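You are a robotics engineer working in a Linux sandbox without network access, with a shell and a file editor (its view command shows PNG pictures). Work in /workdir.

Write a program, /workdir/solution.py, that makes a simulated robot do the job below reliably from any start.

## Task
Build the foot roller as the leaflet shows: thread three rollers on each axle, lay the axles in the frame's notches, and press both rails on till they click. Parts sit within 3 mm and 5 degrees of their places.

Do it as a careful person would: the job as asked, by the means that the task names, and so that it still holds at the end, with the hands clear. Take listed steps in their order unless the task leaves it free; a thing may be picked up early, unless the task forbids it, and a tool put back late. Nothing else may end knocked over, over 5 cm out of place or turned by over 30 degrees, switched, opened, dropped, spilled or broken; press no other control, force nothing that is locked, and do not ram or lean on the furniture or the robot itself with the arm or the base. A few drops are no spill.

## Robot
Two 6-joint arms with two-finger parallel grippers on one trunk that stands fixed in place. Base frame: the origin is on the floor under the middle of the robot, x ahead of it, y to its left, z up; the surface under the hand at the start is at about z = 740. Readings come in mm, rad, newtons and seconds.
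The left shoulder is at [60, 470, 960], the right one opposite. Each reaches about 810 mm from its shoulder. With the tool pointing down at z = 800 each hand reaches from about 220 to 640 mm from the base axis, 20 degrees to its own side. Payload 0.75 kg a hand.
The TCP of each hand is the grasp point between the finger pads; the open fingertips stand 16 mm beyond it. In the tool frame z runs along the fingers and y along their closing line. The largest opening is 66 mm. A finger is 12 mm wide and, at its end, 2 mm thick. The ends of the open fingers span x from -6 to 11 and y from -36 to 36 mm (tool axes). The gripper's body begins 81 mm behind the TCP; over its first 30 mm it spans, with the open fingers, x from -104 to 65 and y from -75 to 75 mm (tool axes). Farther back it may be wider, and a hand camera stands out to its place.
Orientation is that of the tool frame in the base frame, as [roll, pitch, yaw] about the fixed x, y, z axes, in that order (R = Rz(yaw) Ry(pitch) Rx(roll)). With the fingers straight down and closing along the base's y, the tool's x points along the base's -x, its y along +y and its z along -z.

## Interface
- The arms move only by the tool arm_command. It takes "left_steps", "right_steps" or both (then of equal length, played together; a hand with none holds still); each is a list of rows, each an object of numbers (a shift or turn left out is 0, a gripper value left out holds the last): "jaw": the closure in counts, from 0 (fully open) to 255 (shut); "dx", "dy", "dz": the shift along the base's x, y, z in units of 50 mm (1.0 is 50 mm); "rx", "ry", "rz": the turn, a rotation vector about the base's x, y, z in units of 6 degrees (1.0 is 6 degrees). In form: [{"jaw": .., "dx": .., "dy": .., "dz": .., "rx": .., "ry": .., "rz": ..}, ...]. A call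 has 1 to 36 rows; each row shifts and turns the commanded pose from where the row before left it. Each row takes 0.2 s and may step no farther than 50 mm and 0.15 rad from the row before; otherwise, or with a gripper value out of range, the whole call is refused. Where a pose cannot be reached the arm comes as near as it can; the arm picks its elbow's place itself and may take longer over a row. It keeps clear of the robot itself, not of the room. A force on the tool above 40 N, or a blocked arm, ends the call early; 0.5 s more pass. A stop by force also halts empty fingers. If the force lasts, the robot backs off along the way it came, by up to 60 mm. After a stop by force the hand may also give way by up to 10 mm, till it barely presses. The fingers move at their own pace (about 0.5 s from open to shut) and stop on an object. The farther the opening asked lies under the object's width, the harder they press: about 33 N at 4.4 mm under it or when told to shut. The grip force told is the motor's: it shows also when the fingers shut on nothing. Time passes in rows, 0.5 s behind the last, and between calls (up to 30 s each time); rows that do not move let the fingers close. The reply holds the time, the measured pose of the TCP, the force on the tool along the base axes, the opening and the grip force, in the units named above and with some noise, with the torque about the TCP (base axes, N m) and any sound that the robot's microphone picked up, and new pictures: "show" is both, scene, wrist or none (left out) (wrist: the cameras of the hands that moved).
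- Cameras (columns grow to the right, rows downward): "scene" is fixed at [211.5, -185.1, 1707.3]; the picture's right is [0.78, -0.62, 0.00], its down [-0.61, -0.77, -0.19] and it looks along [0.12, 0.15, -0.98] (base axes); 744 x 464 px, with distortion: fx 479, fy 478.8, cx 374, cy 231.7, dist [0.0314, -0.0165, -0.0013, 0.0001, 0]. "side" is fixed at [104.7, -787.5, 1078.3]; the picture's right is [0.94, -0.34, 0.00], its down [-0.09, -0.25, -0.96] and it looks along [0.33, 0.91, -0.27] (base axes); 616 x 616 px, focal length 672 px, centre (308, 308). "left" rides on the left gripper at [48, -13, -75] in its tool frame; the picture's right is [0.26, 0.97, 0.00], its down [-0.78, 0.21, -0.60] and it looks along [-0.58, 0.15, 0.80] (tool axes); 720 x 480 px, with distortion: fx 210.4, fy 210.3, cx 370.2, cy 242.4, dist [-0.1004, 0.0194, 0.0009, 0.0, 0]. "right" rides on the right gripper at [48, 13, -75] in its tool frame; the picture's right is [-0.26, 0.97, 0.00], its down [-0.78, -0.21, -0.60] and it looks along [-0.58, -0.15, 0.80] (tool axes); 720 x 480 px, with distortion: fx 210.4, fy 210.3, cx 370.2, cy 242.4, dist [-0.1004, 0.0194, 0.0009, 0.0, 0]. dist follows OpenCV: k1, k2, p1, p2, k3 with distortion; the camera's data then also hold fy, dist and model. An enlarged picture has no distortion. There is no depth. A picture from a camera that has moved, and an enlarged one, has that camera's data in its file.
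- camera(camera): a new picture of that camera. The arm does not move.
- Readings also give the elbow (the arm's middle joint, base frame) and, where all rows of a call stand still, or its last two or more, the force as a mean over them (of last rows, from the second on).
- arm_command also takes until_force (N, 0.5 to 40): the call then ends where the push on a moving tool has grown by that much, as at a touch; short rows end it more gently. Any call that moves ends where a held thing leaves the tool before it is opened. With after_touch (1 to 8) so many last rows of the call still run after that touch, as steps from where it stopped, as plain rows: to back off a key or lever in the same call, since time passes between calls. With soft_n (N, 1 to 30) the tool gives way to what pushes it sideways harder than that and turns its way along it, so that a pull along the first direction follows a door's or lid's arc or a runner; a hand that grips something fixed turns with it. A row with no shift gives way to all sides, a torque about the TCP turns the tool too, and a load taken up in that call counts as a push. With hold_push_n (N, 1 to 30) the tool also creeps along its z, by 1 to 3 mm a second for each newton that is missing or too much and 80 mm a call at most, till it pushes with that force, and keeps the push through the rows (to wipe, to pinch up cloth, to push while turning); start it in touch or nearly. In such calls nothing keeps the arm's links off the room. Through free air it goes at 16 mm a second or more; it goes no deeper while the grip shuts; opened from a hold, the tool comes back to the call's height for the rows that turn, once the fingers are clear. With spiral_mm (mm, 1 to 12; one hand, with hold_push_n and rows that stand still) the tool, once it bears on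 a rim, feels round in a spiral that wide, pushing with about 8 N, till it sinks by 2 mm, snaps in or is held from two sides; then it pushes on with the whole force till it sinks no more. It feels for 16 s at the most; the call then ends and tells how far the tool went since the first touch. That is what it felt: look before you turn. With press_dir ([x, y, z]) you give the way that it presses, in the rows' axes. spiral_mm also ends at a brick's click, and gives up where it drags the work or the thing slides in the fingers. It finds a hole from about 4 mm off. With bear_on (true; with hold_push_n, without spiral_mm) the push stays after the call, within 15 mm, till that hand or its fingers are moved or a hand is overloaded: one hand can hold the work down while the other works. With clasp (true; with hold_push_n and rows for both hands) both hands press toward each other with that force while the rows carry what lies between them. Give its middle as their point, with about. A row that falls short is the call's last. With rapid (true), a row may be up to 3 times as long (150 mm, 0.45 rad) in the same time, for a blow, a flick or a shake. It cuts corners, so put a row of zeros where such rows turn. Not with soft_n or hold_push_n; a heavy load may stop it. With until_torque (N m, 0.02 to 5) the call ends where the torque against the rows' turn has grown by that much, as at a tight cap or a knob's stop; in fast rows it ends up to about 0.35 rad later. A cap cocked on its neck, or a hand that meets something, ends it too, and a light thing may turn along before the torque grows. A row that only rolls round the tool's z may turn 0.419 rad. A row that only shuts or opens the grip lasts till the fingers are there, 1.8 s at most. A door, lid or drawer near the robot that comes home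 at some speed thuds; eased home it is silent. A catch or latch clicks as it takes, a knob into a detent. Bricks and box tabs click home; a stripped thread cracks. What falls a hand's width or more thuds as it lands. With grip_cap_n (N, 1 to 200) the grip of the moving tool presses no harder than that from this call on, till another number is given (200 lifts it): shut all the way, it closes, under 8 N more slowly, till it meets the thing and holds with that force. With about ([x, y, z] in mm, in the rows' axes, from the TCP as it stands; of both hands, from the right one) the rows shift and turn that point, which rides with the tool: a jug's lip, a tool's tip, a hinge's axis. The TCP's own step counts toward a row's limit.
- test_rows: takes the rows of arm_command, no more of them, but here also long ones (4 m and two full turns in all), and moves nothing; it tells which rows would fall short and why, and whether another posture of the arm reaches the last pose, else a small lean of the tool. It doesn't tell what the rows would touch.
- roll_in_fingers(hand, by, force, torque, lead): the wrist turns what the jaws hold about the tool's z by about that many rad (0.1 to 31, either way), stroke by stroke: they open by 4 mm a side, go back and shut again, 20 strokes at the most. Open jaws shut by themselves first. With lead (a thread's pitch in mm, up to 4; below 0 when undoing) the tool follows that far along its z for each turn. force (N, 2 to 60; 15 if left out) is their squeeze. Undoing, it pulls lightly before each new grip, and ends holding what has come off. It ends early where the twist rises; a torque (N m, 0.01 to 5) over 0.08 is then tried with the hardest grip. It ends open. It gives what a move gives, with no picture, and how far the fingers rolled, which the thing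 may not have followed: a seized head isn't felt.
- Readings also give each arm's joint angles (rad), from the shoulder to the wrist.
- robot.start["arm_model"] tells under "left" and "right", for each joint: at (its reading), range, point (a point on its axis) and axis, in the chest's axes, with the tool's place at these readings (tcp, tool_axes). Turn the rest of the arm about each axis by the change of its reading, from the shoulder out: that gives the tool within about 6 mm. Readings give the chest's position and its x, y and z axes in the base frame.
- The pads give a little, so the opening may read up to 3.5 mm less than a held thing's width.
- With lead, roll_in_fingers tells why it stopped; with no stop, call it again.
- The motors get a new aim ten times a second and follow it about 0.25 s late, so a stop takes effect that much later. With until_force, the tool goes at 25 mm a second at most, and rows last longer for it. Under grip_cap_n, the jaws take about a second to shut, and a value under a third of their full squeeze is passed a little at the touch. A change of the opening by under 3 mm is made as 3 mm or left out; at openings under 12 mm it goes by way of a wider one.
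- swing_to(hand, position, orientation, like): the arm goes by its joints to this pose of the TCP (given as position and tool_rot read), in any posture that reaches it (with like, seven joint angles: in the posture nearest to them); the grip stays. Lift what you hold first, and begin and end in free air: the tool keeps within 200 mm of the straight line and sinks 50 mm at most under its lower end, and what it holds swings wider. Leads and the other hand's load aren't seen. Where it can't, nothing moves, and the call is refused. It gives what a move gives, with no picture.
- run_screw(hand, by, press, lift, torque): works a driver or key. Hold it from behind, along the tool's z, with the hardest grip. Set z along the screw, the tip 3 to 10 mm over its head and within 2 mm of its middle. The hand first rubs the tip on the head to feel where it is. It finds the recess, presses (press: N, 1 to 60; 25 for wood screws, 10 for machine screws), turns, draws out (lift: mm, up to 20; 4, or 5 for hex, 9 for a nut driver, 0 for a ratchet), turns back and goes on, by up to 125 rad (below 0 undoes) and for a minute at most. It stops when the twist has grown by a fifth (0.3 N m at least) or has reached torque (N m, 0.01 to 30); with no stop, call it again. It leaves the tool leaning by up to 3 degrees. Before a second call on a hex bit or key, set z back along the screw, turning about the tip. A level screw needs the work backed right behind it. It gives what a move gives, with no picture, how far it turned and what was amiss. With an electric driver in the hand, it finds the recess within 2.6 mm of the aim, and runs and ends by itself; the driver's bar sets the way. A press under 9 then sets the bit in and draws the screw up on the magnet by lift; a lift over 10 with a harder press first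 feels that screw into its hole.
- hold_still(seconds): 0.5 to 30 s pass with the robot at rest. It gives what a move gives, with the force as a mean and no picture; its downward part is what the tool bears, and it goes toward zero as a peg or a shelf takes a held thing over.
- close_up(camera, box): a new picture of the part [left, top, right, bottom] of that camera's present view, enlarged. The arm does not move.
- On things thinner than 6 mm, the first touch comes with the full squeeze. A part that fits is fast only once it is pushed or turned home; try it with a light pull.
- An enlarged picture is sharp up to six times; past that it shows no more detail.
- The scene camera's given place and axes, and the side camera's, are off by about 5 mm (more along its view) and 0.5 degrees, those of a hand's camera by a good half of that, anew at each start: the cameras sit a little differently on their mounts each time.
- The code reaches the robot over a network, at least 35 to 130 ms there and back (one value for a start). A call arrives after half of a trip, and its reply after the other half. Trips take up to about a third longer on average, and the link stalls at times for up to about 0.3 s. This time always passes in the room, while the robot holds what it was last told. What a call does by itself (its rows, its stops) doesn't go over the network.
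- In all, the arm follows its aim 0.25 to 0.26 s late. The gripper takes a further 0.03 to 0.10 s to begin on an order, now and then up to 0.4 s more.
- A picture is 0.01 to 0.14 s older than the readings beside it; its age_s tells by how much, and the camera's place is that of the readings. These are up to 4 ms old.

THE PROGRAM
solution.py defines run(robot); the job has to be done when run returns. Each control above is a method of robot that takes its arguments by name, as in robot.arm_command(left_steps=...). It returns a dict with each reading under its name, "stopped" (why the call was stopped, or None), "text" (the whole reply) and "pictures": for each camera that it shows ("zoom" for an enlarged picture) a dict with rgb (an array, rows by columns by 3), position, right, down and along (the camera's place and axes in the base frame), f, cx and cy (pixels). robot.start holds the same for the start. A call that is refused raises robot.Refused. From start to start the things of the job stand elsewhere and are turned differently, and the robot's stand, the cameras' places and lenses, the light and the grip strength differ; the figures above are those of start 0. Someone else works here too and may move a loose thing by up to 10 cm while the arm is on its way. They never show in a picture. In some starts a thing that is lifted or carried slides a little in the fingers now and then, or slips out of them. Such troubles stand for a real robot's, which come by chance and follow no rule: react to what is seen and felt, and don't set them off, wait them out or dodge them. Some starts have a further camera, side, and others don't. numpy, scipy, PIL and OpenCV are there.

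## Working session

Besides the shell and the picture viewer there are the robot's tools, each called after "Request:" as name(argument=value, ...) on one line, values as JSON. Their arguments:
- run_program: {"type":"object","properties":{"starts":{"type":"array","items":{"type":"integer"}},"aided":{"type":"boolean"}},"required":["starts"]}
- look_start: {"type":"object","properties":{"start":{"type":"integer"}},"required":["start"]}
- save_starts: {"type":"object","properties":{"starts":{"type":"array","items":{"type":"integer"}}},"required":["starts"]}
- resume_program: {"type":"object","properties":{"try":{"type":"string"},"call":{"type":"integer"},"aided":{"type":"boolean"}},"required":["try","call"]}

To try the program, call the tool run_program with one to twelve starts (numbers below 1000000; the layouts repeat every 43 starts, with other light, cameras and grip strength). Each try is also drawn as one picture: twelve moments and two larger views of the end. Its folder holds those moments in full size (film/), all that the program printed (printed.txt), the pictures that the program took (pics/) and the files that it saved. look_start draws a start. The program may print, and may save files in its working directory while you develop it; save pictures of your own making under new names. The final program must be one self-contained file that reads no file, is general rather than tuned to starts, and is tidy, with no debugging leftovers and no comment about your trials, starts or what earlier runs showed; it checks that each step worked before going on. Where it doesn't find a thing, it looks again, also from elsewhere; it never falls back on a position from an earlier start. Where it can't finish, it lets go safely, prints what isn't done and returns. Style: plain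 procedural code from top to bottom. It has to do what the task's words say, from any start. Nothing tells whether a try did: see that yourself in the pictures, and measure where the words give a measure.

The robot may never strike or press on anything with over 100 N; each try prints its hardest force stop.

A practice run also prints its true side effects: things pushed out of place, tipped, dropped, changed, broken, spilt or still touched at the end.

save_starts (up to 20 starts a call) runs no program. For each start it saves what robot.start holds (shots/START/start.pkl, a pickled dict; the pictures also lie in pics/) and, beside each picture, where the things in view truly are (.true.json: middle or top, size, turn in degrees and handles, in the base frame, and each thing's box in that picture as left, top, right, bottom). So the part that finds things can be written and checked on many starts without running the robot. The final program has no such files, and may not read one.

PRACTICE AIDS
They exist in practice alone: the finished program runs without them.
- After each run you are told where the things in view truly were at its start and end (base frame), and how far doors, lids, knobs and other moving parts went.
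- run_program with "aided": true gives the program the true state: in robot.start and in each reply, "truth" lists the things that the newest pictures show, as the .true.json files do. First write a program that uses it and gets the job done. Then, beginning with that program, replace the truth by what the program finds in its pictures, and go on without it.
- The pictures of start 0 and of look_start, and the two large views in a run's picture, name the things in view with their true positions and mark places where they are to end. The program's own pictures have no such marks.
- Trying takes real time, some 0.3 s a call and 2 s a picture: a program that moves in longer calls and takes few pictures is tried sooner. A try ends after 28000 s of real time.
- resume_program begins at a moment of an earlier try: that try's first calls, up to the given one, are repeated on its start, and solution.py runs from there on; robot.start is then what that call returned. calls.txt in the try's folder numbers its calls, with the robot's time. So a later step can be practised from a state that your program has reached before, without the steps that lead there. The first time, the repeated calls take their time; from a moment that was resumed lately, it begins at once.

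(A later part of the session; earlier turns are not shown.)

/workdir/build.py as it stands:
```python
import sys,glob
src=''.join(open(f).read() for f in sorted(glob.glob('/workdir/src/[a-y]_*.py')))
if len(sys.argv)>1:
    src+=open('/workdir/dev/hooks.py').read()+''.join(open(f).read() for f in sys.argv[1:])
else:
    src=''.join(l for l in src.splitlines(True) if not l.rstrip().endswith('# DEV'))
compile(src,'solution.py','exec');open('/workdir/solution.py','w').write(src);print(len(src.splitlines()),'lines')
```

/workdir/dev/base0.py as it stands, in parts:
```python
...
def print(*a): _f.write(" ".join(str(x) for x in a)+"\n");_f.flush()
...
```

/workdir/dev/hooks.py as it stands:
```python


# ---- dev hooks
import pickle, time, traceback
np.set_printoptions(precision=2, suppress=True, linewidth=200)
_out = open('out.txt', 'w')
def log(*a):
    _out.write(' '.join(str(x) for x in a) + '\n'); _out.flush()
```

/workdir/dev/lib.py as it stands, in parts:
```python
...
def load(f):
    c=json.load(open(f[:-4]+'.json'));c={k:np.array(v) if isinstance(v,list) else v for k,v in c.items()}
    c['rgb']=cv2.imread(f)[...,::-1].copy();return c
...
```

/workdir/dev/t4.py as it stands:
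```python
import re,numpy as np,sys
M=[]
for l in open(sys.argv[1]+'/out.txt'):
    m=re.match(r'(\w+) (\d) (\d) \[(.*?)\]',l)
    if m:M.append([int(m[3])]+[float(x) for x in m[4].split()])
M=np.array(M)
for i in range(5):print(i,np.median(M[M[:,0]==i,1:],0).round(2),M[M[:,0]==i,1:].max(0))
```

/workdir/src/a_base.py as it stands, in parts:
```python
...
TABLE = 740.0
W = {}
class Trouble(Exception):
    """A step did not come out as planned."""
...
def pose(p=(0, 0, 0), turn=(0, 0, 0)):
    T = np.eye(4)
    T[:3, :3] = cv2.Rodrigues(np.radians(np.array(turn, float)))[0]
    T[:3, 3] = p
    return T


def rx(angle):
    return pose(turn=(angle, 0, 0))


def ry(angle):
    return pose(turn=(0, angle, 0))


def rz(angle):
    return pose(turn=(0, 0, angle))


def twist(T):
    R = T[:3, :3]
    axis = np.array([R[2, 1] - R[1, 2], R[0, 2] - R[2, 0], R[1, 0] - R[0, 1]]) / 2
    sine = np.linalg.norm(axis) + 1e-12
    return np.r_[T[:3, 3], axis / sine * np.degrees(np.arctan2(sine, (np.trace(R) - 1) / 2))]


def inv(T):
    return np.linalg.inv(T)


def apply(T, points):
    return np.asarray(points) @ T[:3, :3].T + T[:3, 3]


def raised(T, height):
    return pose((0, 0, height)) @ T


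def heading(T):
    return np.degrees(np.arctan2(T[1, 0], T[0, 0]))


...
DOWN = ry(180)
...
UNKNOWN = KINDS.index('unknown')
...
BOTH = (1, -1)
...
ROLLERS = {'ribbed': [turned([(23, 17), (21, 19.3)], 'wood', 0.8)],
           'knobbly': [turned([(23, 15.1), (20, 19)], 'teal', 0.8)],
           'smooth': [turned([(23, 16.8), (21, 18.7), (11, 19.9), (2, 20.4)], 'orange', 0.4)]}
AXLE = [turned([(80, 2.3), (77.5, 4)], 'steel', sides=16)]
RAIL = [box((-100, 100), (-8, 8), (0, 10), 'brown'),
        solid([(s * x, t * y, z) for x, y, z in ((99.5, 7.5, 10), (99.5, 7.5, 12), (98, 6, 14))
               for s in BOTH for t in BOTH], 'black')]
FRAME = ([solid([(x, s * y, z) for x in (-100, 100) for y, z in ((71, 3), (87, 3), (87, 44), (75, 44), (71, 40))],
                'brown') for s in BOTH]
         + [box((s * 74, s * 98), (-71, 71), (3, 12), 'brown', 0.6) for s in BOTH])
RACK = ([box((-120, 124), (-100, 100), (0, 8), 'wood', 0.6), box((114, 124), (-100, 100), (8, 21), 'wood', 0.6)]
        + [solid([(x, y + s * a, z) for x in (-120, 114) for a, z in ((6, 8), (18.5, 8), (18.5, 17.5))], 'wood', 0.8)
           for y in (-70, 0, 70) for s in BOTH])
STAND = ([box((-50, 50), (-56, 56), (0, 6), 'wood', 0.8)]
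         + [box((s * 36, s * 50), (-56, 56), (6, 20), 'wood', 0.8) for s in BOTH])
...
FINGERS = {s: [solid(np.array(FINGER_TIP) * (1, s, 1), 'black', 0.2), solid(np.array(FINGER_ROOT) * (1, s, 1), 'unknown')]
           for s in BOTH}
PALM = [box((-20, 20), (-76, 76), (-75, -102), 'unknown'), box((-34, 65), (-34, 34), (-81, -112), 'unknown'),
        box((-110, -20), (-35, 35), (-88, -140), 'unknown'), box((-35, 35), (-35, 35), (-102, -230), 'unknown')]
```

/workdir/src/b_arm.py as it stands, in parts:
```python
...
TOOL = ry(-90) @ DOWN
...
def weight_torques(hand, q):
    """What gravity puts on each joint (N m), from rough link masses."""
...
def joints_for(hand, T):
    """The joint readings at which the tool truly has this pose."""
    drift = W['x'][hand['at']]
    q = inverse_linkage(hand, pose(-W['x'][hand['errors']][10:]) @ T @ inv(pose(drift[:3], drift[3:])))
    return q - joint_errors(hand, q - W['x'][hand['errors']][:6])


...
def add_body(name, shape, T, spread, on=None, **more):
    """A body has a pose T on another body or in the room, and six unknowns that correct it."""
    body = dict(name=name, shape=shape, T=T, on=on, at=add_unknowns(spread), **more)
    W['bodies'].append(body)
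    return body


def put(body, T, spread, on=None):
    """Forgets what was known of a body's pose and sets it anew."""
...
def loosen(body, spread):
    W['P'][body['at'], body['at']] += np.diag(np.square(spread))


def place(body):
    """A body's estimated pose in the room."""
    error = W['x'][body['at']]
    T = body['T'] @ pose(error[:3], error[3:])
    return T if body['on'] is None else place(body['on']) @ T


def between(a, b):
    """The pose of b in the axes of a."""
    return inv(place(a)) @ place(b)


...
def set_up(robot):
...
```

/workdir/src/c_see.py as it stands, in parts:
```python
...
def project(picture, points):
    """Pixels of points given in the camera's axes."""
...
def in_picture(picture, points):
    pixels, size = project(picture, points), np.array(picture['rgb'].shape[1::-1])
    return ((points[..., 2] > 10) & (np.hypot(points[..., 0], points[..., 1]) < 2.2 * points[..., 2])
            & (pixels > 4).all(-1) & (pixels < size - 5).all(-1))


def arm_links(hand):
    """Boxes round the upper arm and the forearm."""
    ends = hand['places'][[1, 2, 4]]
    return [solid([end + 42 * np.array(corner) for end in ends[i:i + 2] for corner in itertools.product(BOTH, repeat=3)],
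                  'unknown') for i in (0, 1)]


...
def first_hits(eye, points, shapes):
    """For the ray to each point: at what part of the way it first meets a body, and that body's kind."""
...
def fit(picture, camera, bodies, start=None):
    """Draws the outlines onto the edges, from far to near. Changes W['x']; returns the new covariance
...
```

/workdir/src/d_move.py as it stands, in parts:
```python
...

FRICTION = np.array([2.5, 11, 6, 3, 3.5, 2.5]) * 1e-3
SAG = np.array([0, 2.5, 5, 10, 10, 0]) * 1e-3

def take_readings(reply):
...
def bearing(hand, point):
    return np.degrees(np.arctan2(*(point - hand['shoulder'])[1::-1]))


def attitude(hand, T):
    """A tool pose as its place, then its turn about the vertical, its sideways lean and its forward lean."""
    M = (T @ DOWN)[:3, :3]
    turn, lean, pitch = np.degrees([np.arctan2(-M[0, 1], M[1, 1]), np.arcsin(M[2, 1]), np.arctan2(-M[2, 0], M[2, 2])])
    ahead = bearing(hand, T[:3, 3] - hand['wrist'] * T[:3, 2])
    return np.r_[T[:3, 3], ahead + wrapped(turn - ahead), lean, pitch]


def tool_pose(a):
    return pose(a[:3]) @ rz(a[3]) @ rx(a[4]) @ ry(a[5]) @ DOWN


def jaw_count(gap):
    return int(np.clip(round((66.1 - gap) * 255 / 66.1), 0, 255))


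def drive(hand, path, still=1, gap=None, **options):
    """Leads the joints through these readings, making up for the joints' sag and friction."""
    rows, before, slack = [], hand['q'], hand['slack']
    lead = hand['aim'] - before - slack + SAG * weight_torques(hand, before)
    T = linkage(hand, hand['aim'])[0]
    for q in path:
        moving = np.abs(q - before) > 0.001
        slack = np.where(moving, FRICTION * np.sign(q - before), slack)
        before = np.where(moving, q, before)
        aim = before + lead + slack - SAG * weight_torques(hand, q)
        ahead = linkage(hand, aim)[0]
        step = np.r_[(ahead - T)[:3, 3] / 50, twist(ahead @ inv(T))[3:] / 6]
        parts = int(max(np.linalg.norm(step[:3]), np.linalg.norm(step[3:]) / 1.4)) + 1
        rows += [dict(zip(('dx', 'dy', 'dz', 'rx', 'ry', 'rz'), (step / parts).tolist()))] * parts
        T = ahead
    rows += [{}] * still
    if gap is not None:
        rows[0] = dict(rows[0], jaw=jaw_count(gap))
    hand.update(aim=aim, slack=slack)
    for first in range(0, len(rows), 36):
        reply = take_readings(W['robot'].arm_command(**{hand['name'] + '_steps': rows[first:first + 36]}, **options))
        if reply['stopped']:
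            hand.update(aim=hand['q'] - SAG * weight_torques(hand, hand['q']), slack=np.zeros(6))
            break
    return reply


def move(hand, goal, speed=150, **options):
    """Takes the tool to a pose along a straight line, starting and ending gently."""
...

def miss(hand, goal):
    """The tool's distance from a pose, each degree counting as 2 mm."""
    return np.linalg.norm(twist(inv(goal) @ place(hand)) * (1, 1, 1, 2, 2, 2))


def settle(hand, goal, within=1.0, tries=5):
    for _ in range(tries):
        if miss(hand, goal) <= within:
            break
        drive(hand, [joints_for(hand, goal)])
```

Request:
run_program(starts=[1], aided=true)

```text
start 1: the program ran to its end; ended at 71 s after 52 calls; force stops 0; side effects: none; picture: runs/012_start1/film.png
truly, at the start (base frame, mm): roller frame middle [465.0, -80.0, 766.0], turned -90.0 degrees; roller axle middle [420.0, -231.0, 762.0], turned -90.0 degrees; ribbed roller middle [352.0, 225.0, 768.0], turned -90.0 degrees; knobbly roller middle [352.0, 155.0, 768.0], turned -90.0 degrees; ribbed roller middle [430.0, 225.0, 768.0], turned -90.0 degrees; roller axle middle [420.0, -271.0, 762.0], turned -90.0 degrees; knobbly roller middle [430.0, 155.0, 768.0], turned -90.0 degrees; smooth roller middle [508.0, 225.0, 768.0], turned -90.0 degrees; knobbly roller middle [430.0, 85.0, 768.0], turned -90.0 degrees; roller axle middle [420.0, -307.0, 762.0], turned -90.0 degrees; ribbed roller middle [508.0, 155.0, 768.0], turned -90.0 degrees; knobbly roller middle [508.0, 85.0, 768.0], turned -90.0 degrees; ribbed roller middle [352.0, 85.0, 768.0], turned -90.0 degrees; keeper rail middle [286.0, -113.0, 747.0], turned -99.0 degrees; keeper rail middle [349.0,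 -174.0, 747.0], turned 85.0 degrees; leaflet middle [689.0, -50.0, 873.0], turned -89.0 degrees
truly, at the end (base frame, mm): roller frame middle [465.0, -80.0, 766.0], turned -90.0 degrees; roller axle middle [420.0, -231.0, 762.0], turned -90.0 degrees; ribbed roller middle [352.0, 225.0, 768.0], turned -90.0 degrees; knobbly roller middle [352.0, 155.0, 768.0], turned -90.0 degrees; ribbed roller middle [430.0, 225.0, 768.0], turned -90.0 degrees; roller axle middle [420.0, -271.0, 762.0], turned -90.0 degrees; knobbly roller middle [430.0, 155.0, 768.0], turned -90.0 degrees; smooth roller middle [508.0, 225.0, 768.0], turned -90.0 degrees; knobbly roller middle [430.0, 85.0, 768.0], turned -90.0 degrees; roller axle middle [420.0, -307.0, 762.0], turned -90.0 degrees; ribbed roller middle [508.0, 155.0, 768.0], turned -90.0 degrees; knobbly roller middle [508.0, 85.0, 768.0], turned -90.0 degrees; ribbed roller middle [352.0, 85.0, 768.0], turned -90.0 degrees; keeper rail middle [286.0, -113.0, 747.0], turned -99.0 degrees; keeper rail middle [349.0, -174.0, 747.0], turned 85.0 degrees; scrap tray middle [440.0, 380.0, 755.0], turned -88.0 degrees
```

```bash
cd /workdir; cat $(ls -d runs/* | tail -1)/out.txt | tr -s ' '
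```

```text
1 1 1 [ -2.8 -16.4 24.6 3.5 -14.5 -3.5] [ 2.57 3.43 0.3 0.39 -0.13 -0.05]
1 1 1 [ -3.9 -16.9 24.1 2.6 -14.6 -2.6] [ 2.02 3.69 -0.05 0.4 -0.2 -0.15]
1 1 1 [ -4.2 -13. 17.2 4.7 -2.8 -2. ] [ 2.48 3.67 -0.44 0.13 0.24 -0.23]
1 1 1 [ -5. -12.4 15.1 3.7 -2.3 -2.7] [ 1.74 3.62 -0.8 0.14 0.16 -0.21]
1 1 1 [ -4. -13.7 16.1 4.2 -4.4 -5.2] [ 1.99 3.19 -1.01 0.25 0.08 -0.02]
1 1 1 [ -4.4 -14.6 16.6 3.2 -5. -5.7] [ 1.73 3.45 -1.24 0.26 0. 0. ]
1 1 1 [ -5.4 -15.2 17. 2.2 -5.8 -6.7] [ 1.27 3.8 -1.38 0.27 -0.07 0.02]
1 1 1 [ -4.9 -16. 17.7 1.4 -6.9 -5.2] [ 1.3 3.76 -1.49 0.28 -0.15 -0.01]
1 1 1 [ -2.8 -15.7 17.9 -0.9 -7. -2.7] [ 1.62 3.53 -1.29 0.17 -0.23 0.01]
1 1 1 [ -3.3 -16. 18. -1.9 -7.8 -3.1] [ 1.26 3.68 -1.43 0.18 -0.31 0.03]
3 1 1 [ -4.1 -15.3 18.2 0.6 -4. -6.1] [ 1.9 4.17 -1.11 0.09 -0.02 0.1 ]
3 1 1 [ -1.7 -17.6 20.1 -2.7 -6.3 -3.6] [ 2.2 4.06 -1.42 0.06 -0.26 0.16]
3 1 1 [ -4.6 -18.9 22.7 3.9 -9.7 -3.2] [ 2.25 4.03 -1.25 0.41 -0.08 -0.17]
3 1 1 [ -5.4 -16.9 20.3 3.5 -4.6 -4.9] [ 2.2 4.49 -1.19 0.21 0.09 -0.11]
3 1 1 [ -3.9 -17.7 21.2 1.7 -5.9 -4. ] [ 2.35 4.36 -1.21 0.18 -0.03 -0.04]
3 1 1 [ -2.3 -19.9 24.1 -0.9 -9.9 -2.5] [ 2.5 4.32 -1.23 0.22 -0.26 0.02]
3 1 1 [ -1.4 -15. 19.2 -1.7 -3.3 -2.6] [ 2.58 4.17 -0.65 -0.1 -0.04 0.08]
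3 1 1 [ 0.8 -15.6 21.2 4.3 -6.4 -1.8] [ 4.01 2.86 -0.24 0.18 0.13 0.04]
3 1 1 [ -1.6 -16.3 21.2 2.6 -8.4 0.4] [ 2.75 3.38 -0.6 0.25 -0.04 -0.19]
3 1 1 [ 0.3 -19.1 22.1 0. -9.8 2.3] [ 2.97 3.14 -1.41 0.29 -0.27 -0.13]
3 1 5 [ -2. -16.2 17.6 1.3 -3.7 -0.5] [ 2.4 3.47 -1.61 0.16 -0.04 -0.12]
3 1 5 [ 0.5 -15.7 17.5 -2.6 -6.1 2.2] [ 2.29 3. -1.36 0.09 -0.27 -0.06]
3 1 5 [ -0.7 -19.4 20.3 1.8 -5.4 1.5] [ 3.18 3.37 -2.06 0.26 -0.1 -0.16]
3 1 5 [ -1.2 -20. 20.6 0.7 -6.9 0.4] [ 2.69 3.49 -2.25 0.31 -0.22 -0.1 ]
3 1 5 [ -2.9 -17. 16.9 -0.9 -0.3 -1.9] [ 2.13 4.29 -2.13 0.01 -0.05 -0.04]
3 1 5 [ -1.4 -17.6 18.8 -5.6 -4.1 0. ] [ 1.76 4.39 -1.8 -0.06 -0.34 0.02]
3 1 5 [ -3.6 -17.2 20.4 1.7 -6.1 1.1] [ 2.07 4.11 -1.28 0.21 -0.04 -0.31]
3 1 5 [ -1. -20. 20.7 -1.6 -7.9 3.9] [ 2.29 3.64 -2.19 0.26 -0.33 -0.26]
3 1 5 [ -2.5 -17.4 19.3 -0.7 -3.9 0.9] [ 2.14 4.23 -1.61 0.08 -0.1 -0.19]
3 1 5 [ -0.9 -19.4 20.1 -2.5 -6.9 2.2] [ 2.2 3.75 -2.14 0.19 -0.34 -0.14]
10 1 1 [ -1.8 -17.7 16.4 -2. -1.7 -2.3] [ 1.98 3.86 -2.54 0.08 -0.19 0.07]
10 1 1 [ -1.9 -16.7 18.1 -1.5 -3.6 1.4] [ 1.96 3.99 -1.67 0.06 -0.14 -0.18]
10 1 1 [ 1.5 -18.9 20.1 -1.1 -5.9 1.2] [ 3.21 3.26 -1.79 0.15 -0.22 0.02]
10 1 1 [ -2.9 -18.1 21.2 -0.5 -3.9 -0.2] [ 2.16 4.75 -1.44 0.05 -0.05 -0.16]
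10 1 1 [ -2.2 -19.6 21.8 -4.2 -5.3 0.2] [ 1.76 4.93 -1.83 0.02 -0.29 -0.09]
10 1 1 [ -3. -19.4 22.1 -1.7 -5.4 3.8] [ 1.81 4.86 -1.71 0.11 -0.17 -0.38]
10 1 1 [ 2.2 -20. 21.3 -2.6 -9.4 5.9] [ 2.89 3.11 -1.83 0.26 -0.41 -0.2 ]
10 1 1 [ -0. -19.2 22. -2.5 -9.9 -0.1] [ 2.09 3.66 -1.45 0.25 -0.36 0.01]
10 1 1 [ -2.5 -18.2 21.1 0.3 -8.1 2.8] [ 1.67 3.89 -1.51 0.29 -0.16 -0.33]
10 1 1 [ -2.5 -14.9 15.4 0.4 -4.2 1.5] [ 1.32 3.17 -1.82 0.23 -0.09 -0.24]
10 5 1 [ -0.1 -21.8 23.2 -6. -9.7 2. ] [ 1.75 4.35 -2.15 0.2 -0.55 -0.07]
10 5 1 [ 1.3 -20.3 23.2 -4.5 -8.2 5.6] [ 2.49 4.23 -1.4 0.09 -0.4 -0.24]
10 5 1 [ -3. -21.7 28.7 -2.4 -14.7 1.2] [ 1.06 4.97 -0.86 0.35 -0.36 -0.3 ]
10 5 1 [ -0.7 -21.1 26.2 -5.8 -11.8 4.8] [ 1.36 4.83 -1.07 0.16 -0.5 -0.32]
10 5 1 [ 1.4 -18.9 24.4 -6. -10.2 5.7] [ 1.87 4.38 -0.47 0.03 -0.46 -0.27]
10 5 1 [ -3.3 -23.1 29.5 -4.7 -14.6 0.8] [ 0.6 5.42 -1.21 0.33 -0.47 -0.28]
10 5 1 [ 0. -18.6 22.9 -10.1 -11.2 4.8] [ 0.39 4.47 -0.93 0.05 -0.71 -0.26]
10 5 1 [ -1.1 -17.3 21.5 -7.1 -8.5 2.7] [ 0.51 4.42 -0.92 0.04 -0.48 -0.23]
10 5 1 [ -3.5 -18.4 27. -1.1 -14.3 0.4] [ 0.35 4.48 -0.13 0.34 -0.22 -0.34]
10 5 1 [ -0.6 -19. 23.7 -8.2 -10.7 6.7] [ 0.51 4.57 -0.94 0.09 -0.59 -0.44]
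```

```bash
cd /workdir; python3 - <<'E'
s=open('src/d_move.py').read()
a=s.index('def miss(')
s=s[:a]+'''def settle(hand, goal, within=0.8, tries=6):
    """Creeps up on a pose. Small turns are left alone: the arm repeats its place better than its attitude."""
    for _ in range(tries):
        error = twist(inv(place(hand)) @ goal)
        askew = np.linalg.norm(error[3:]) > 0.45 * max(within, 1)
        if np.linalg.norm(error[:3]) <= within and not askew:
            break
        drive(hand, [joints_for(hand, place(hand) @ pose(0.75 * error[:3], error[3:] * (0.7 if askew else 0)))])
'''
s=s.replace("[2.5, 11, 6, 3, 3.5, 2.5]","[2.2, 11, 5.5, 2, 3, 2]").replace("moving = np.abs(q - before) > 0.001","moving = np.abs(q - before) > 0.0006")
s=s.replace("[0, 2.5, 5, 10, 10, 0]","[0, 2.5, 5, 10, 10, 0]")
open('src/d_move.py','w').write(s)
E
cat > dev/x1.py <<'E'
def run(robot):
    set_up(robot);rng=np.random.default_rng(1);D=[]
    for h in W['hands']:
        s=-h['sense']
        for k in range(7):
            a=np.r_[rng.uniform(250,480),s*rng.uniform(120,300),rng.uniform(830,880),rng.uniform(-60,60),rng.uniform(-15,15),rng.uniform(-15,15)]
            for i,d in enumerate((0,(0,0,-20,0,0,0),(3,0,0,0,0,0),(0,-2,0,0,0,0),(25,0,0,0,0,0))):
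                a=a+d;g=tool_pose(a);q0=h['q'];r=move(h,g,speed=150 if i==0 else 60,still=1);E=[twist(inv(g)@place(h))]
                D.append((h['name'],k,i,q0,h['q'],h['aim'].copy(),h['slack'].copy(),weight_torques(h,h['q'])))
                for t in range(4):
                    q0=h['q'];settle(h,g,0.01,1);E.append(twist(inv(g)@place(h)))
                    D.append((h['name'],k,-1,q0,h['q'],h['aim'].copy(),h['slack'].copy(),weight_torques(h,h['q'])))
                E=np.array(E);log(h['name'],k,i,np.r_[np.linalg.norm(E[:,:3],axis=1),np.linalg.norm(E[:,3:],axis=1)],E[0],r['stopped'] or '')
    pickle.dump(D,open('d.pkl','wb'))
E
python3 build.py dev/x1.py
```

```text
571 lines
```

Request:
run_program(starts=[1,4], aided=true)

```text
start 1: the program ran to its end; ended at 398 s after 350 calls; force stops 0; side effects: none; picture: runs/013_start1/film.png
truly, at the start (base frame, mm): roller frame middle [465.0, -80.0, 766.0], turned -90.0 degrees; roller axle middle [420.0, -231.0, 762.0], turned -90.0 degrees; ribbed roller middle [352.0, 225.0, 768.0], turned -90.0 degrees; knobbly roller middle [352.0, 155.0, 768.0], turned -90.0 degrees; ribbed roller middle [430.0, 225.0, 768.0], turned -90.0 degrees; roller axle middle [420.0, -271.0, 762.0], turned -90.0 degrees; knobbly roller middle [430.0, 155.0, 768.0], turned -90.0 degrees; smooth roller middle [508.0, 225.0, 768.0], turned -90.0 degrees; knobbly roller middle [430.0, 85.0, 768.0], turned -90.0 degrees; roller axle middle [420.0, -307.0, 762.0], turned -90.0 degrees; ribbed roller middle [508.0, 155.0, 768.0], turned -90.0 degrees; knobbly roller middle [508.0, 85.0, 768.0], turned -90.0 degrees; ribbed roller middle [352.0, 85.0, 768.0], turned -90.0 degrees; keeper rail middle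 [286.0, -113.0, 747.0], turned -99.0 degrees; keeper rail middle [349.0, -174.0, 747.0], turned 85.0 degrees; leaflet middle [689.0, -50.0, 873.0], turned -89.0 degrees
truly, at the end (base frame, mm): roller frame middle [465.0, -80.0, 766.0], turned -90.0 degrees; roller axle middle [420.0, -231.0, 762.0], turned -90.0 degrees; ribbed roller middle [352.0, 225.0, 768.0], turned -90.0 degrees; knobbly roller middle [352.0, 155.0, 768.0], turned -90.0 degrees; ribbed roller middle [430.0, 225.0, 768.0], turned -90.0 degrees; roller axle middle [420.0, -271.0, 762.0], turned -90.0 degrees; knobbly roller middle [430.0, 155.0, 768.0], turned -90.0 degrees; smooth roller middle [508.0, 225.0, 768.0], turned -90.0 degrees; knobbly roller middle [430.0, 85.0, 768.0], turned -90.0 degrees; roller axle middle [420.0, -307.0, 762.0], turned -90.0 degrees; ribbed roller middle [508.0, 155.0, 768.0], turned -90.0 degrees; knobbly roller middle [508.0, 85.0, 768.0], turned -90.0 degrees; ribbed roller middle [352.0, 85.0, 768.0], turned -90.0 degrees; keeper rail middle [286.0, -113.0, 747.0], turned -99.0 degrees; keeper rail middle [349.0, -174.0, 747.0], turned 85.0 degrees; star knob middle [401.0, -495.0, 750.0], turned 90.0 degrees

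start 4: the program ran to its end; ended at 381 s after 350 calls; force stops 0; side effects: none; picture: runs/013_start4/film.png
truly, at the start (base frame, mm): roller frame middle [501.0, 26.0, 766.0], turned -92.0 degrees; roller axle middle [470.0, -131.0, 762.0], turned -90.0 degrees; ribbed roller middle [402.0, 325.0, 768.0], turned -90.0 degrees; knobbly roller middle [402.0, 255.0, 768.0], turned -90.0 degrees; ribbed roller middle [480.0, 325.0, 768.0], turned -90.0 degrees; roller axle middle [470.0, -171.0, 762.0], turned -90.0 degrees; knobbly roller middle [480.0, 255.0, 768.0], turned -90.0 degrees; smooth roller middle [558.0, 325.0, 768.0], turned -90.0 degrees; knobbly roller middle [480.0, 185.0, 768.0], turned -90.0 degrees; roller axle middle [470.0, -207.0, 762.0], turned -90.0 degrees; ribbed roller middle [558.0, 255.0, 768.0], turned -90.0 degrees; knobbly roller middle [558.0, 185.0, 768.0], turned -90.0 degrees; ribbed roller middle [402.0, 185.0, 768.0], turned -90.0 degrees; keeper rail middle [302.0, 136.0, 747.0], turned -97.0 degrees; keeper rail middle [367.0, 14.0, 747.0], turned -78.0 degrees; scrap tray middle [490.0, 480.0, 755.0], turned -88.0 degrees
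truly, at the end (base frame, mm): roller frame middle [501.0, 26.0, 766.0], turned -92.0 degrees; roller axle middle [470.0, -131.0, 762.0], turned -90.0 degrees; ribbed roller middle [402.0, 325.0, 768.0], turned -90.0 degrees; knobbly roller middle [402.0, 255.0, 768.0], turned -90.0 degrees; ribbed roller middle [480.0, 325.0, 768.0], turned -90.0 degrees; roller axle middle [470.0, -171.0, 762.0], turned -90.0 degrees; knobbly roller middle [480.0, 255.0, 768.0], turned -90.0 degrees; smooth roller middle [558.0, 325.0, 768.0], turned -90.0 degrees; knobbly roller middle [480.0, 185.0, 768.0], turned -90.0 degrees; roller axle middle [470.0, -207.0, 762.0], turned -90.0 degrees; ribbed roller middle [558.0, 255.0, 768.0], turned -90.0 degrees; knobbly roller middle [558.0, 185.0, 768.0], turned -90.0 degrees; ribbed roller middle [402.0, 185.0, 768.0], turned -90.0 degrees; keeper rail middle [302.0, 136.0, 747.0], turned -97.0 degrees; keeper rail middle [367.0, 14.0, 747.0], turned -78.0 degrees; star knob middle [451.0, -395.0, 750.0], turned 90.0 degrees
```

```bash
cd /workdir; for R in $(ls -d runs/* | tail -2); do python3 dev/t4.py $R; python3 - $R <<'E'
import pickle,sys,numpy as np
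D=pickle.load(open(sys.argv[1]+'/d.pkl','rb'))
for nm in('left','right'):
  d=[x for x in D if x[0]==nm];out=[]
  for j in range(6):
    X=np.array([[(x[5]-x[4])[j],1,x[7][j],np.sign(x[6][j])] for x in d if abs(x[4]-x[3])[j]>.002]);k=np.linalg.lstsq(X[:,1:],X[:,0],rcond=1e-3)[0]
    out.append('j%d c%5.1f g%5.1f f%5.1f r%4.1f'%(j+1,*(k*1e3),1e3*np.std(X[:,0]-X[:,1:]@k)))
  print(' | '.join(out))
E
done
```

```text
0 [1.68 1.18 0.91 0.5  0.56 0.74 0.38 0.28 0.29 0.32] [6.16 3.08 1.58 1.84 1.32 2.02 0.87 0.54 0.44 0.53]
1 [1.6  0.88 1.2  1.15 1.16 0.2  0.31 0.3  0.3  0.38] [2.83 2.5  3.37 1.87 2.02 0.44 0.56 0.84 0.39 0.64]
2 [1.01 1.02 1.12 1.04 1.12 0.29 0.27 0.3  0.28 0.3 ] [2.7  2.45 3.29 1.96 2.27 0.52 0.59 0.49 0.53 0.57]
3 [1.78 0.98 1.05 0.97 1.08 0.26 0.33 0.32 0.29 0.27] [3.57 2.51 2.   1.97 1.77 1.13 0.64 0.6  0.65 0.53]
4 [1.4  1.08 0.89 0.97 0.85 0.26 0.29 0.38 0.32 0.26] [3.83 2.1  1.71 1.63 1.86 0.47 0.82 0.68 0.55 0.59]
j1 c  3.4 g  0.0 f  2.6 r 5.9 | j2 c 31.7 g -3.4 f 11.2 r 3.7 | j3 c -9.4 g -1.8 f  6.4 r 6.2 | j4 c -7.3 g -5.0 f  3.3 r15.2 | j5 c -1.4 g -2.0 f  2.3 r 7.0 | j6 c  6.0 g  0.0 f -0.3 r15.4
j1 c  4.4 g  0.0 f  3.4 r 4.5 | j2 c 20.9 g -2.4 f 12.5 r 3.5 | j3 c 17.3 g -8.9 f  6.5 r 4.4 | j4 c -7.4 g-60.4 f  1.3 r11.1 | j5 c  0.2 g 13.4 f  2.6 r 5.6 | j6 c  7.7 g  0.0 f  2.6 r13.1
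0 [3.04 1.06 0.92 0.88 0.8  0.67 0.45 0.26 0.24 0.26] [6.25 2.66 2.41 2.38 1.42 2.61 1.23 0.52 0.38 0.52]
1 [1.74 1.15 1.   0.85 0.94 0.31 0.28 0.26 0.24 0.26] [3.35 2.51 2.51 1.43 1.66 0.65 0.8  0.62 0.65 0.55]
2 [1.6  0.86 1.08 1.09 1.02 0.25 0.24 0.29 0.24 0.26] [3.05 2.77 1.98 2.38 2.13 0.44 0.66 0.6  0.59 0.47]
3 [1.52 0.77 0.81 0.99 1.13 0.3  0.3  0.32 0.26 0.32] [2.22 1.63 2.72 3.11 4.29 0.54 0.45 0.68 0.44 0.62]
4 [1.25 0.94 0.8  0.7  0.82 0.28 0.31 0.32 0.22 0.27] [3.69 1.96 2.02 2.86 1.8  0.44 0.6  0.6  0.61 0.45]
j1 c  1.2 g  0.0 f  1.8 r 5.2 | j2 c 19.7 g -3.0 f 11.3 r 2.5 | j3 c -5.5 g -1.2 f  5.4 r 4.3 | j4 c -0.0 g-17.5 f  5.3 r11.4 | j5 c  0.3 g-24.6 f  1.3 r 4.2 | j6 c  0.4 g -0.0 f  3.2 r11.9
j1 c  3.5 g  0.0 f  3.0 r 6.5 | j2 c 29.8 g -3.0 f 11.8 r 3.3 | j3 c 46.7 g-17.0 f  7.6 r 3.9 | j4 c-10.2 g-112.7 f  1.3 r12.7 | j5 c -2.5 g 29.1 f  3.1 r 7.3 | j6 c  8.6 g  0.0 f  2.5 r17.6
```

```bash
cd /workdir; cat runs/008_start0/pics/013_left.json | tr -d ' \n'; echo; cat runs/008_start0/pics/014_zoom.json| tr -d ' \n'; echo; for f in runs/006_start1/pics/*zoom.json; do python3 -c "
import json,sys,cv2
j=json.load(open('$f'));print('$f'[-13:],cv2.imread('$f'[:-4]+'png').shape,j['f'],j['cx'],j['cy'],j['along'],j['position'])"; done; grep zoom runs/006_start1/out.txt
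```

```text
{"position":[251.4,86.0,926.9],"right":[-0.2568,0.9665,-0.0027],"down":[0.7757,0.2079,0.5959],"along":[0.5765,0.151,-0.8031],"f":210.4,"cx":370.2,"cy":242.4,"fy":210.3,"dist":[-0.1004,0.0194,0.0009,0.0,0],"model":"radial","age_s":0.119}
{"position":[251.4,86.0,926.9],"right":[-0.2569,0.9665,-0.0027],"down":[0.7757,0.2079,0.5959],"along":[0.5765,0.151,-0.8031],"f":805.3,"cx":360.5,"cy":411.7,"age_s":0.119}
002_zoom.json (462, 744, 3) 1720.8 269.0 113.2 [-0.0082, 0.078, -0.9969] [407.4, -94.9, 1727.4]
003_zoom.json (462, 744, 3) 1548.5 298.2 498.5 [-0.0082, 0.078, -0.9969] [407.4, -94.9, 1727.4]
004_zoom.json (462, 744, 3) 2272.1 387.1 -364.6 [-0.0082, 0.078, -0.9969] [407.4, -94.9, 1727.4]
005_zoom.json (462, 744, 3) 2080.6 634.4 58.7 [-0.0082, 0.078, -0.9969] [407.4, -94.9, 1727.4]
006_zoom.json (462, 744, 3) 2063.9 516.0 -84.0 [-0.0082, 0.078, -0.9969] [407.4, -94.9, 1727.4]grep: runs/006_start1/out.txt: No such file or directory
```

```bash
cd /workdir; cat > src/e_look.py <<'E'


# ---------------------------------------------------------------- looking

def snap(camera, focus=None, radius=0):
    """A new picture, enlarged round a point of the room if one is given and in view."""
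    name, lens = camera['name'], camera['lens']
    local = apply(inv(place(camera)), focus) if focus is not None else None
    if local is None or not in_picture(lens, local):
        return W['robot'].camera(camera=name)['pictures'][name]
    size = np.array(lens['rgb'].shape[1::-1])
    half = size * np.clip(radius * lens['f'] / np.linalg.norm(local) / size[1], 1 / 12, 0.45)
    centre = np.clip(project(lens, local), half, size - half)
    corners = np.r_[centre - half, centre + half].round().astype(int).tolist()
    return W['robot'].close_up(camera=name, box=corners)['pictures']['zoom']


def look(camera, focus=None, radius=0):
    """Updates the filter from a new picture. Bodies whose outline is not where it should be are left out
    of the update. Each body keeps a tally of its outline points that showed and that matched."""
    picture = snap(camera, focus, radius)
    bodies = [body for body in W['bodies'] if not body.get('lost') and any(part['kind'] != UNKNOWN for part in body['shape'])]
    prior = W['x'].copy()
    dev_before(picture, camera)  # DEV
    covariance, shown, matched = fit(picture, camera, bodies)
    dev_after(picture, camera, bodies, shown, matched)  # DEV
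    for body, tally in zip(bodies, np.c_[shown, matched]):
        body['tally'] = body.get('tally', 0) + tally
    amiss = (shown > 8) & (matched < 0.3 * shown)
    if amiss.any():
        W['x'] = prior
        covariance = fit(picture, camera, [body for body, wrong in zip(bodies, amiss) if not wrong])[0]
    W['P'] = (covariance + covariance.T) / 2
    dev_done(picture, camera)  # DEV
E
cat > src/f_plan.py <<'E'


# ---------------------------------------------------------------- planning

def surface_points(shape, spacing=6):
    """Points along the edges of a shape."""
    return np.vstack([np.linspace(a, b, int(np.linalg.norm(b - a) / spacing) + 2) for part in shape for a, b in part['ends']])


PALM_POINTS = surface_points(PALM, 12)
FINGER_POINTS = {side: surface_points(FINGERS[side], 5) for side in BOTH}


def gripper_points(gap):
    return np.vstack([PALM_POINTS] + [FINGER_POINTS[side] + (0, side * gap / 2, 0) for side in BOTH])


def gripper_shapes(T, gap):
    return [(T, PALM)] + [(T @ pose((0, side * gap / 2, 0)), FINGERS[side]) for side in BOTH]


def clearance(points, shapes, enough=10):
    """About how far the points keep from the shapes, up to enough."""
    least = enough
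    for T, shape in shapes:
        local = apply(inv(T), points)
        for part in shape:
            near = local[np.linalg.norm(local - part['middle'], axis=1) < part['radius'] + enough]
            if len(near):
                least = min(least, (near @ part['planes'][:, :3].T + part['planes'][:, 3]).max(1).min())
    return least


def rides_on(body, other):
    return body is other or (body['on'] is not None and rides_on(body['on'], other))


def obstacles(*apart):
    """The things on the table, apart from some."""
    return [(place(body), body['shape']) for body in W['bodies']
            if not body.get('lost') and not any(rides_on(body, other) for other in (*apart, *W['hands']))]


def room_for(points, shapes):
    low = points[points[:, 2] < TABLE + 75]
    return min(points[:, 2].min() - TABLE, clearance(low, shapes))


def strain(hand, T):
    """How awkward a tool pose is for the arm; infinite beyond its reach."""
    q = joints_for(hand, T)
    spare = np.array([hand['limits'][1, 1] - 0.025 - q[1], q[2] - hand['crank'] - 0.18, hand['limits'][2, 1] - 0.3 - q[2],
                      q[4] - 0.25, 2.0 - q[4], 2.9 - abs(q[5]), 2.0 - abs(q[3])])
    if spare.min() < 0:
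        return np.inf
    return (0.03 / (spare + 0.04)).sum() + 0.15 * abs(q[5]) + 4 * (1 + T[2, 2])


def level(T):
    """A round thing's pose with its roll about its own axis taken out."""
    return pose(T[:3, 3]) @ rz(heading(T)) @ ry(-np.degrees(np.arcsin(T[2, 0])))


def grips(offsets, depth, height=0.0, pitches=(0, 12, -12, 24, -24, 36, -36)):
    """Tool poses on a thing that lies along its x axis, the fingertips going depth past the given height."""
    return [(extra, pose((offset, 0, height)) @ ry(pitch) @ rz(flip) @ DOWN @ pose((-4, 0, depth - 15.8)))
            for offset, extra in offsets for pitch in pitches for flip in (0, 180)]


def backed(T, distance):
    return T @ pose((0, 0, -distance))


def stance(hand, spots, grip, gap, leans, shapes):
    """The least awkward tool pose for a grip on a thing at one of the spots, as (cost, pose of the thing).
    A round thing may be held from the side, at one of the leans."""
    options = []
    for spot, lean in itertools.product(spots, leans):
        T = spot @ rx(lean) @ grip
        options.append((strain(hand, T) + 0.1 * strain(hand, raised(T, 55)), len(options), spot @ rx(lean)))
    best = (np.inf, None)
    for cost, _, T in sorted(options):
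        if cost < best[0]:
            room = room_for(apply(T @ grip, gripper_points(gap)), shapes)
            cost += np.inf if room < 0.5 else 2 / room
            best = min(best, (cost, T), key=lambda option: option[0])
    return best


def meeting(giver, taker, given, taken, gap, width, leans):
    """Where in the air a thing can change hands, as (cost, its pose for the giver, its pose for the taker)."""
    best = (np.inf, None, None)
    between_arms = (giver['shoulder'] + taker['shoulder']) / 2 * (1, 1, 0) + (0, 0, TABLE + 125)
    for lean in leans:
        points = apply(rx(-lean) @ taken, gripper_points(gap))
        room = clearance(points, gripper_shapes(rx(lean) @ given, width + 12), 20)
        if room > 6:
            for ahead, turn in itertools.product((270, 330), range(0, 360, 30)):
                T = pose(between_arms + (ahead, 0, 0)) @ rz(turn)
                cost = strain(giver, T @ rx(lean) @ given) + strain(taker, T @ rx(-lean) @ taken) + 10 / room
                best = min(best, (cost, T @ rx(lean), T @ rx(-lean)), key=lambda option: option[0])
    return best
E
cat > dev/hooks.py <<'E'


# ---- dev hooks
import pickle, time, traceback, copy
np.set_printoptions(precision=1, suppress=True, linewidth=200)
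_out = open('out.txt', 'w')
DEV = dict(n=0, calls=0, truth=[], save=True)
def log(*a):
    _out.write('%3d ' % DEV['calls'] + ' '.join(' '.join(str(x).split()) for x in a) + '\n'); _out.flush()
class Spy:
    def __init__(s, robot):
        s.robot = robot; s.start = robot.start; s.Refused = robot.Refused
    def __getattr__(s, k):
        def f(**a):
            r = getattr(s.robot, k)(**a); DEV['calls'] += 1; DEV['truth'] = r.get('truth') or []
            if r.get('stopped'): log('STOP', r['stopped'])
            for w in ('click', 'thud', 'sound', 'slid', 'left the'):
                for l in r['text'].splitlines():
                    if w in l.lower(): log('TEXT', l[:200])
            return r
        return f
def dev_before(picture, camera):
    DEV['snap'] = pickle.dumps(({k: v for k, v in W.items() if k not in ('robot', 'last')}, camera['name']))  if DEV.get('snaps') else None
def dev_after(picture, camera, bodies, shown, matched):
    DEV['n'] += 1
    log('  look', DEV['n'], camera['name'], 'f%d' % picture['f'], ' '.join('%s:%d/%d' % (b['name'][:2], m, s) for b, s, m in zip(bodies, shown, matched) if s > 0))
    if DEV['save'] and shown.sum():
        o, m, e, z = W['last']; s = 1.5
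        im = cv2.resize(cv2.convertScaleAbs(picture['rgb'][..., ::-1], alpha=1.3), None, fx=s, fy=s, interpolation=cv2.INTER_CUBIC)
        for u, h in zip(o['pixels'], m): cv2.circle(im, tuple(int(v) for v in ((u + .5) * s - .5) * 16), 18, (0, 255, 0) if h else (0, 0, 255), -1, cv2.LINE_AA, 4)
        cv2.imwrite('look%03d.jpg' % DEV['n'], im, [1, 88])
    if DEV['snap']: open('look%03d.pkl' % DEV['n'], 'wb').write(pickle.dumps((DEV['snap'], {k: v for k, v in picture.items() if k != 'features'})))
def dev_done(picture, camera): pass
TRUE_NAME = {'frame': 'roller frame', 'rail': 'keeper rail', 'axle': 'roller axle', 'ribbed': 'ribbed roller', 'knobbly': 'knobbly roller', 'smooth': 'smooth roller'}
def dev_truth(*bodies):
    if not DEV['truth']: W['robot'].camera(camera='scene')
    for b in bodies:
        T = place(b); p = apply(T, (0, 0, {'frame': 26, 'rail': 7}.get(b['name'], 0)))
        c = [t for t in DEV['truth'] if t['name'] == TRUE_NAME[b['name']]]
        if c:
            t = min(c, key=lambda t: np.linalg.norm(t['centre'] - p))
            log('  TRUE', b['name'], t['centre'], t['yaw'], t['tilt'], 'est-true', p - t['centre'], 'hd %.1f pitch %.1f' % (heading(T), np.degrees(np.arcsin(T[2, 0]))))
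        else: log('  TRUE', b['name'], 'not in view', p)
def survey_from_truth():
    T = list({(t['name'], tuple(t['centre'])): t for c in ('scene', 'left', 'right') for t in W['robot'].camera(camera=c)['truth']}.values())
    get = lambda n: [t for t in T if t['name'] == n]
    flat = (1, 1, .3, .1, .1, .5)
    f = get('roller frame')[0]; W['frame'] = add_body('frame', FRAME, pose(f['centre'][:2] + [TABLE], (0, 0, f['yaw'])), flat)
    sm = get('smooth roller')[0]['centre']; o = np.array([sm[0] - 508, sm[1] - 225, 0])
    W['rack'] = add_body('rack', RACK, pose(o + [430, 155, TABLE]), (.3, .3, .2, .05, .05, .1))
    W['stand'] = add_body('stand', STAND, pose(o + [420, -270, TABLE]), flat)
    W['rails'] = [add_body('rail', RAIL, pose(t['centre'][:2] + [TABLE], (0, 0, t['yaw'])), flat) for t in get('keeper rail')]
    W['axles'] = [add_body('axle', AXLE, pose(t['centre']), (1, 1, .5, .01, .2, .3)) for t in get('roller axle')]
    W['rollers'] = [add_body(t['name'].split()[0], ROLLERS[t['name'].split()[0]], inv(place(W['rack'])) @ pose(t['centre']), (1, .2, .2, .01, .2, .2), W['rack']) for t in T if t['name'].endswith(' roller')]
E
cat > src/g_act.py <<'E'


# ---------------------------------------------------------------- basic actions

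TRAVEL_HEIGHT = TABLE + 115


def other(hand):
    return W['hands'][hand is W['hands'][0]]


def set_gap(hand, gap):
    """Opens the fingers that wide, or shuts them for a gap of 0."""
    return take_readings(W['robot'].arm_command(**{hand['name'] + '_steps': [{'jaw': jaw_count(gap)}, {}]}))


def travel(hand, goal, speed=200, **options):
    """Goes to a pose above everything on the table, rising first if need be."""
    here = place(hand)
    height = TRAVEL_HEIGHT if np.linalg.norm((goal - here)[:2, 3]) > 30 else 0
    if here[2, 3] < height - 25:
        move(hand, raised(here, height - here[2, 3]), speed, still=0)
    if goal[2, 3] < height - 25:
        move(hand, raised(goal, height - goal[2, 3]), speed, still=0, **options)
    move(hand, goal, speed, **options)


def park(hand):
    """Takes a hand out of the other's way and out of the scene camera's view."""
    rest = pose(hand['shoulder'] + (215, 60 * hand['sense'], -10)) @ DOWN
    if np.linalg.norm((place(hand) - rest)[:3, 3]) > 30:
        travel(hand, rest)


def watch(hand, point, radius, sides=(0, 30, -30, 60, -60)):
    """Brings a free hand's camera to a point of the room and looks at it closely."""
    busy = other(hand)
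    blockers = gripper_shapes(place(busy), busy['gap']) + [(np.eye(4), arm_links(busy))]
    shapes, options = obstacles(), []
    for side, height, distance in itertools.product(sides, (25, 40, 55), (150, 210, 280, 350)):
        sight = rz(bearing(hand, point) + side) @ ry(height)
        T = pose(point) @ sight @ pose((-distance, 0, 0)) @ ry(20) @ TOOL @ pose(-hand['camera']['T'][:3, 3])
        options.append((strain(hand, T) + distance / 120 + height / 40 + sides.index(side) / 4, len(options), T))
    for cost, _, T in sorted(options):
        points = apply(T, gripper_points(66))
        eye = apply(T, hand['camera']['T'][:3, 3])
        if (cost < np.inf and points[:, 2].min() > TABLE + 65 and clearance(points, blockers, 40) >= 40
                and first_hits(eye, point[None], blockers)[0][0] > 0.97):
            travel(hand, T, gap=66)
            look(hand['camera'], point, radius)
            return


def grasp(hand, thing, grip, width, load):
    """Shuts the fingers on a thing and checks that it is between them."""
    set_gap(hand, 0)
    log('  grasp', thing['name'], 'gap', hand['gap'])  # DEV
    if not width - 6 < hand['gap'] < width + 4:
        raise Trouble(f"the {thing['name']} is not between the fingers")
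    miss = twist(inv(place(hand) @ inv(grip)) @ place(thing))
    put(thing, inv(grip) @ pose((miss[0], 0, miss[2])), (1.5, 0.4, 1.5, 0.05, 1.5, 0.7), hand)
    hand.update(held=thing, load=load)


def in_hand(hand, T):
    """The tool pose that gives the held thing this pose."""
    return T @ inv(between(hand, hand['held']))


def pick(hand, thing, grip, lean, gap, width, load):
    """Takes a thing from where it lies; the grip is a tool pose in its axes."""
    def goal():
        return level(place(thing)) @ lean @ grip
    travel(hand, backed(goal(), 55), gap=gap)
    loosen(thing, (1, 0.3, 0.1, 0, 0, 0.3))
    look(hand['camera'])
    move(hand, backed(goal(), 22), 100)
    settle(hand, backed(goal(), 22), 1.5)
    look(hand['camera'])
    move(hand, goal(), 60)
    settle(hand, goal(), 1.0)
    log('  at grip', twist(inv(goal()) @ place(hand)))  # DEV
    grasp(hand, thing, grip, width, load)


def release(hand, gap, T, spread, on=None):
    """Opens the fingers, notes where the thing should now lie, and draws the hand back."""
    set_gap(hand, gap)
    put(hand['held'], T if on is None else inv(place(on)) @ T, spread, on)
    hand.update(held=None, load=0.0)
    move(hand, backed(place(hand), 50), 100)
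E
cat > dev/x3.py <<'E'
def best_grip(hand, G, src, dst, gap, leans, thing):
    shapes = obstacles(thing); best = (np.inf,)
    for extra, g in G:
        c1, A = stance(hand, src, g, gap, leans, shapes)
        if c1 + extra >= best[0]: continue
        c2, B = stance(hand, dst, g, gap, leans, shapes) if dst else (0, None)
        if c1 + c2 + extra < best[0]: best = (c1 + c2 + extra, g, A, B)
    return best
def slot(x, y): return place(W['rack']) @ pose((x, y, 28))
def transfer(hand, r, x, y):
    c, g, A, B = best_grip(hand, grips([(0, 0)], 8), [level(place(r))], [slot(x, y)], 52, [0], r)
    log('transfer', r['name'], x, y, 'cost %.1f' % c, attitude(hand, A @ g))
    pick(hand, r, g, np.eye(4), 54, 39, .03)
    move(hand, raised(place(hand), 55), 100); look(hand['camera']); dev_truth(r)
    move(hand, in_hand(hand, raised(slot(x, y), 55))); look(hand['camera']); dev_truth(r); log('gap', hand['gap'])
    move(hand, in_hand(hand, raised(slot(x, y), 12)), 100); settle(hand, in_hand(hand, raised(slot(x, y), 12)), 1.5)
    move(hand, in_hand(hand, raised(slot(x, y), .5)), 60)
    release(hand, 54, slot(x, y), (1.5, .2, .2, .01, .2, .2), W['rack']); look(hand['camera']); dev_truth(r)
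def at(x, y): return min(W['rollers'], key=lambda r: np.linalg.norm(between(W['rack'], r)[:2, 3] - (x, y)))
def calibrate():
    for hand in W['hands']:
        p = place(W['rack'] if hand['name'] == 'left' else W['stand'])[:3, 3] * .65 + .35 * place(W['frame'])[:3, 3]
        b = bearing(hand, p)
        for back, z, turn, lean, pitch in ((60, 220, 0, 0, -10), (60, 150, 50, 0, 0), (90, 150, -50, 15, -15), (80, 130, 0, -20, -10)):
            T = pose(p + (0, 0, z)) @ rz(b) @ pose((-back, 0, 0)) @ ry(pitch) @ rx(lean) @ rz(turn) @ DOWN
            for k in range(20):
                if strain(hand, T) < np.inf: break
                T = pose(apply(rz(b), (-15, 0, 0))) @ T
            move(hand, T); look(hand['camera'])
        log('errors', np.degrees(W['x'][hand['errors']][:6]), 1e3 * W['x'][hand['errors']][6:10], W['x'][hand['errors']][10:], W['x'][hand['camera']['at']])
        park(hand)
def run(robot):
    try: main(Spy(robot))
    except Exception: log(traceback.format_exc()); print(traceback.format_exc())
def main(robot):
    set_up(robot); L, R = W['hands']
    park(L); park(R); survey_from_truth(); calibrate()
    look(W['scene'], place(W['rack'])[:3, 3], 150); look(W['scene'], place(W['frame'])[:3, 3], 150)
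    transfer(L, at(-78, 70), -50, 70); transfer(L, at(78, 70), -100, 70)
    transfer(L, at(-78, -70), 78, 70); transfer(L, at(-78, 0), -78, -70)
    transfer(L, at(0, 70), -78, 0); transfer(L, at(0, -70), 0, 70); transfer(L, at(-100, 70), 0, -70)
    park(L)
E
python3 build.py dev/x3.py
```

```text
872 lines
```

Request:
run_program(starts=[1], aided=true)

```text
start 1: the program ran to its end; ended at 207 s after 161 calls; force stops 0; side effects: none; picture: runs/014_start1/film.png
truly, at the start (base frame, mm): roller frame middle [465.0, -80.0, 766.0], turned -90.0 degrees; roller axle middle [420.0, -231.0, 762.0], turned -90.0 degrees; ribbed roller middle [352.0, 225.0, 768.0], turned -90.0 degrees; knobbly roller middle [352.0, 155.0, 768.0], turned -90.0 degrees; ribbed roller middle [430.0, 225.0, 768.0], turned -90.0 degrees; roller axle middle [420.0, -271.0, 762.0], turned -90.0 degrees; knobbly roller middle [430.0, 155.0, 768.0], turned -90.0 degrees; smooth roller middle [508.0, 225.0, 768.0], turned -90.0 degrees; knobbly roller middle [430.0, 85.0, 768.0], turned -90.0 degrees; roller axle middle [420.0, -307.0, 762.0], turned -90.0 degrees; ribbed roller middle [508.0, 155.0, 768.0], turned -90.0 degrees; knobbly roller middle [508.0, 85.0, 768.0], turned -90.0 degrees; ribbed roller middle [352.0, 85.0, 768.0], turned -90.0 degrees; keeper rail middle [286.0, -113.0, 747.0], turned -99.0 degrees; keeper rail middle [349.0, -174.0, 747.0], turned 85.0 degrees; leaflet middle [689.0, -50.0, 873.0], turned -89.0 degrees
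truly, at the end (base frame, mm): roller frame middle [465.0, -80.0, 766.0], turned -90.0 degrees; roller axle middle [420.0, -231.0, 762.0], turned -90.0 degrees; ribbed roller middle [379.0, 225.0, 768.0], turned -90.0 degrees; knobbly roller middle [352.0, 85.0, 768.0], turned -90.0 degrees; ribbed roller middle [352.0, 155.0, 768.0], turned -90.0 degrees; roller axle middle [420.0, -271.0, 762.0], turned -90.0 degrees; knobbly roller middle [430.0, 155.0, 768.0], turned -90.0 degrees; smooth roller middle [432.0, 85.0, 768.0], turned -90.0 degrees; knobbly roller middle [430.0, 225.0, 768.0], turned -90.0 degrees; roller axle middle [420.0, -307.0, 762.0], turned -90.0 degrees; ribbed roller middle [508.0, 155.0, 768.0], turned -90.0 degrees; knobbly roller middle [508.0, 85.0, 768.0], turned -90.0 degrees; ribbed roller middle [508.0, 225.0, 768.0], turned -90.0 degrees; keeper rail middle [286.0, -113.0, 747.0], turned -99.0 degrees; keeper rail middle [349.0, -174.0, 747.0], turned 85.0 degrees; star knob middle [335.0, -495.0, 750.0], turned 90.0 degrees
```

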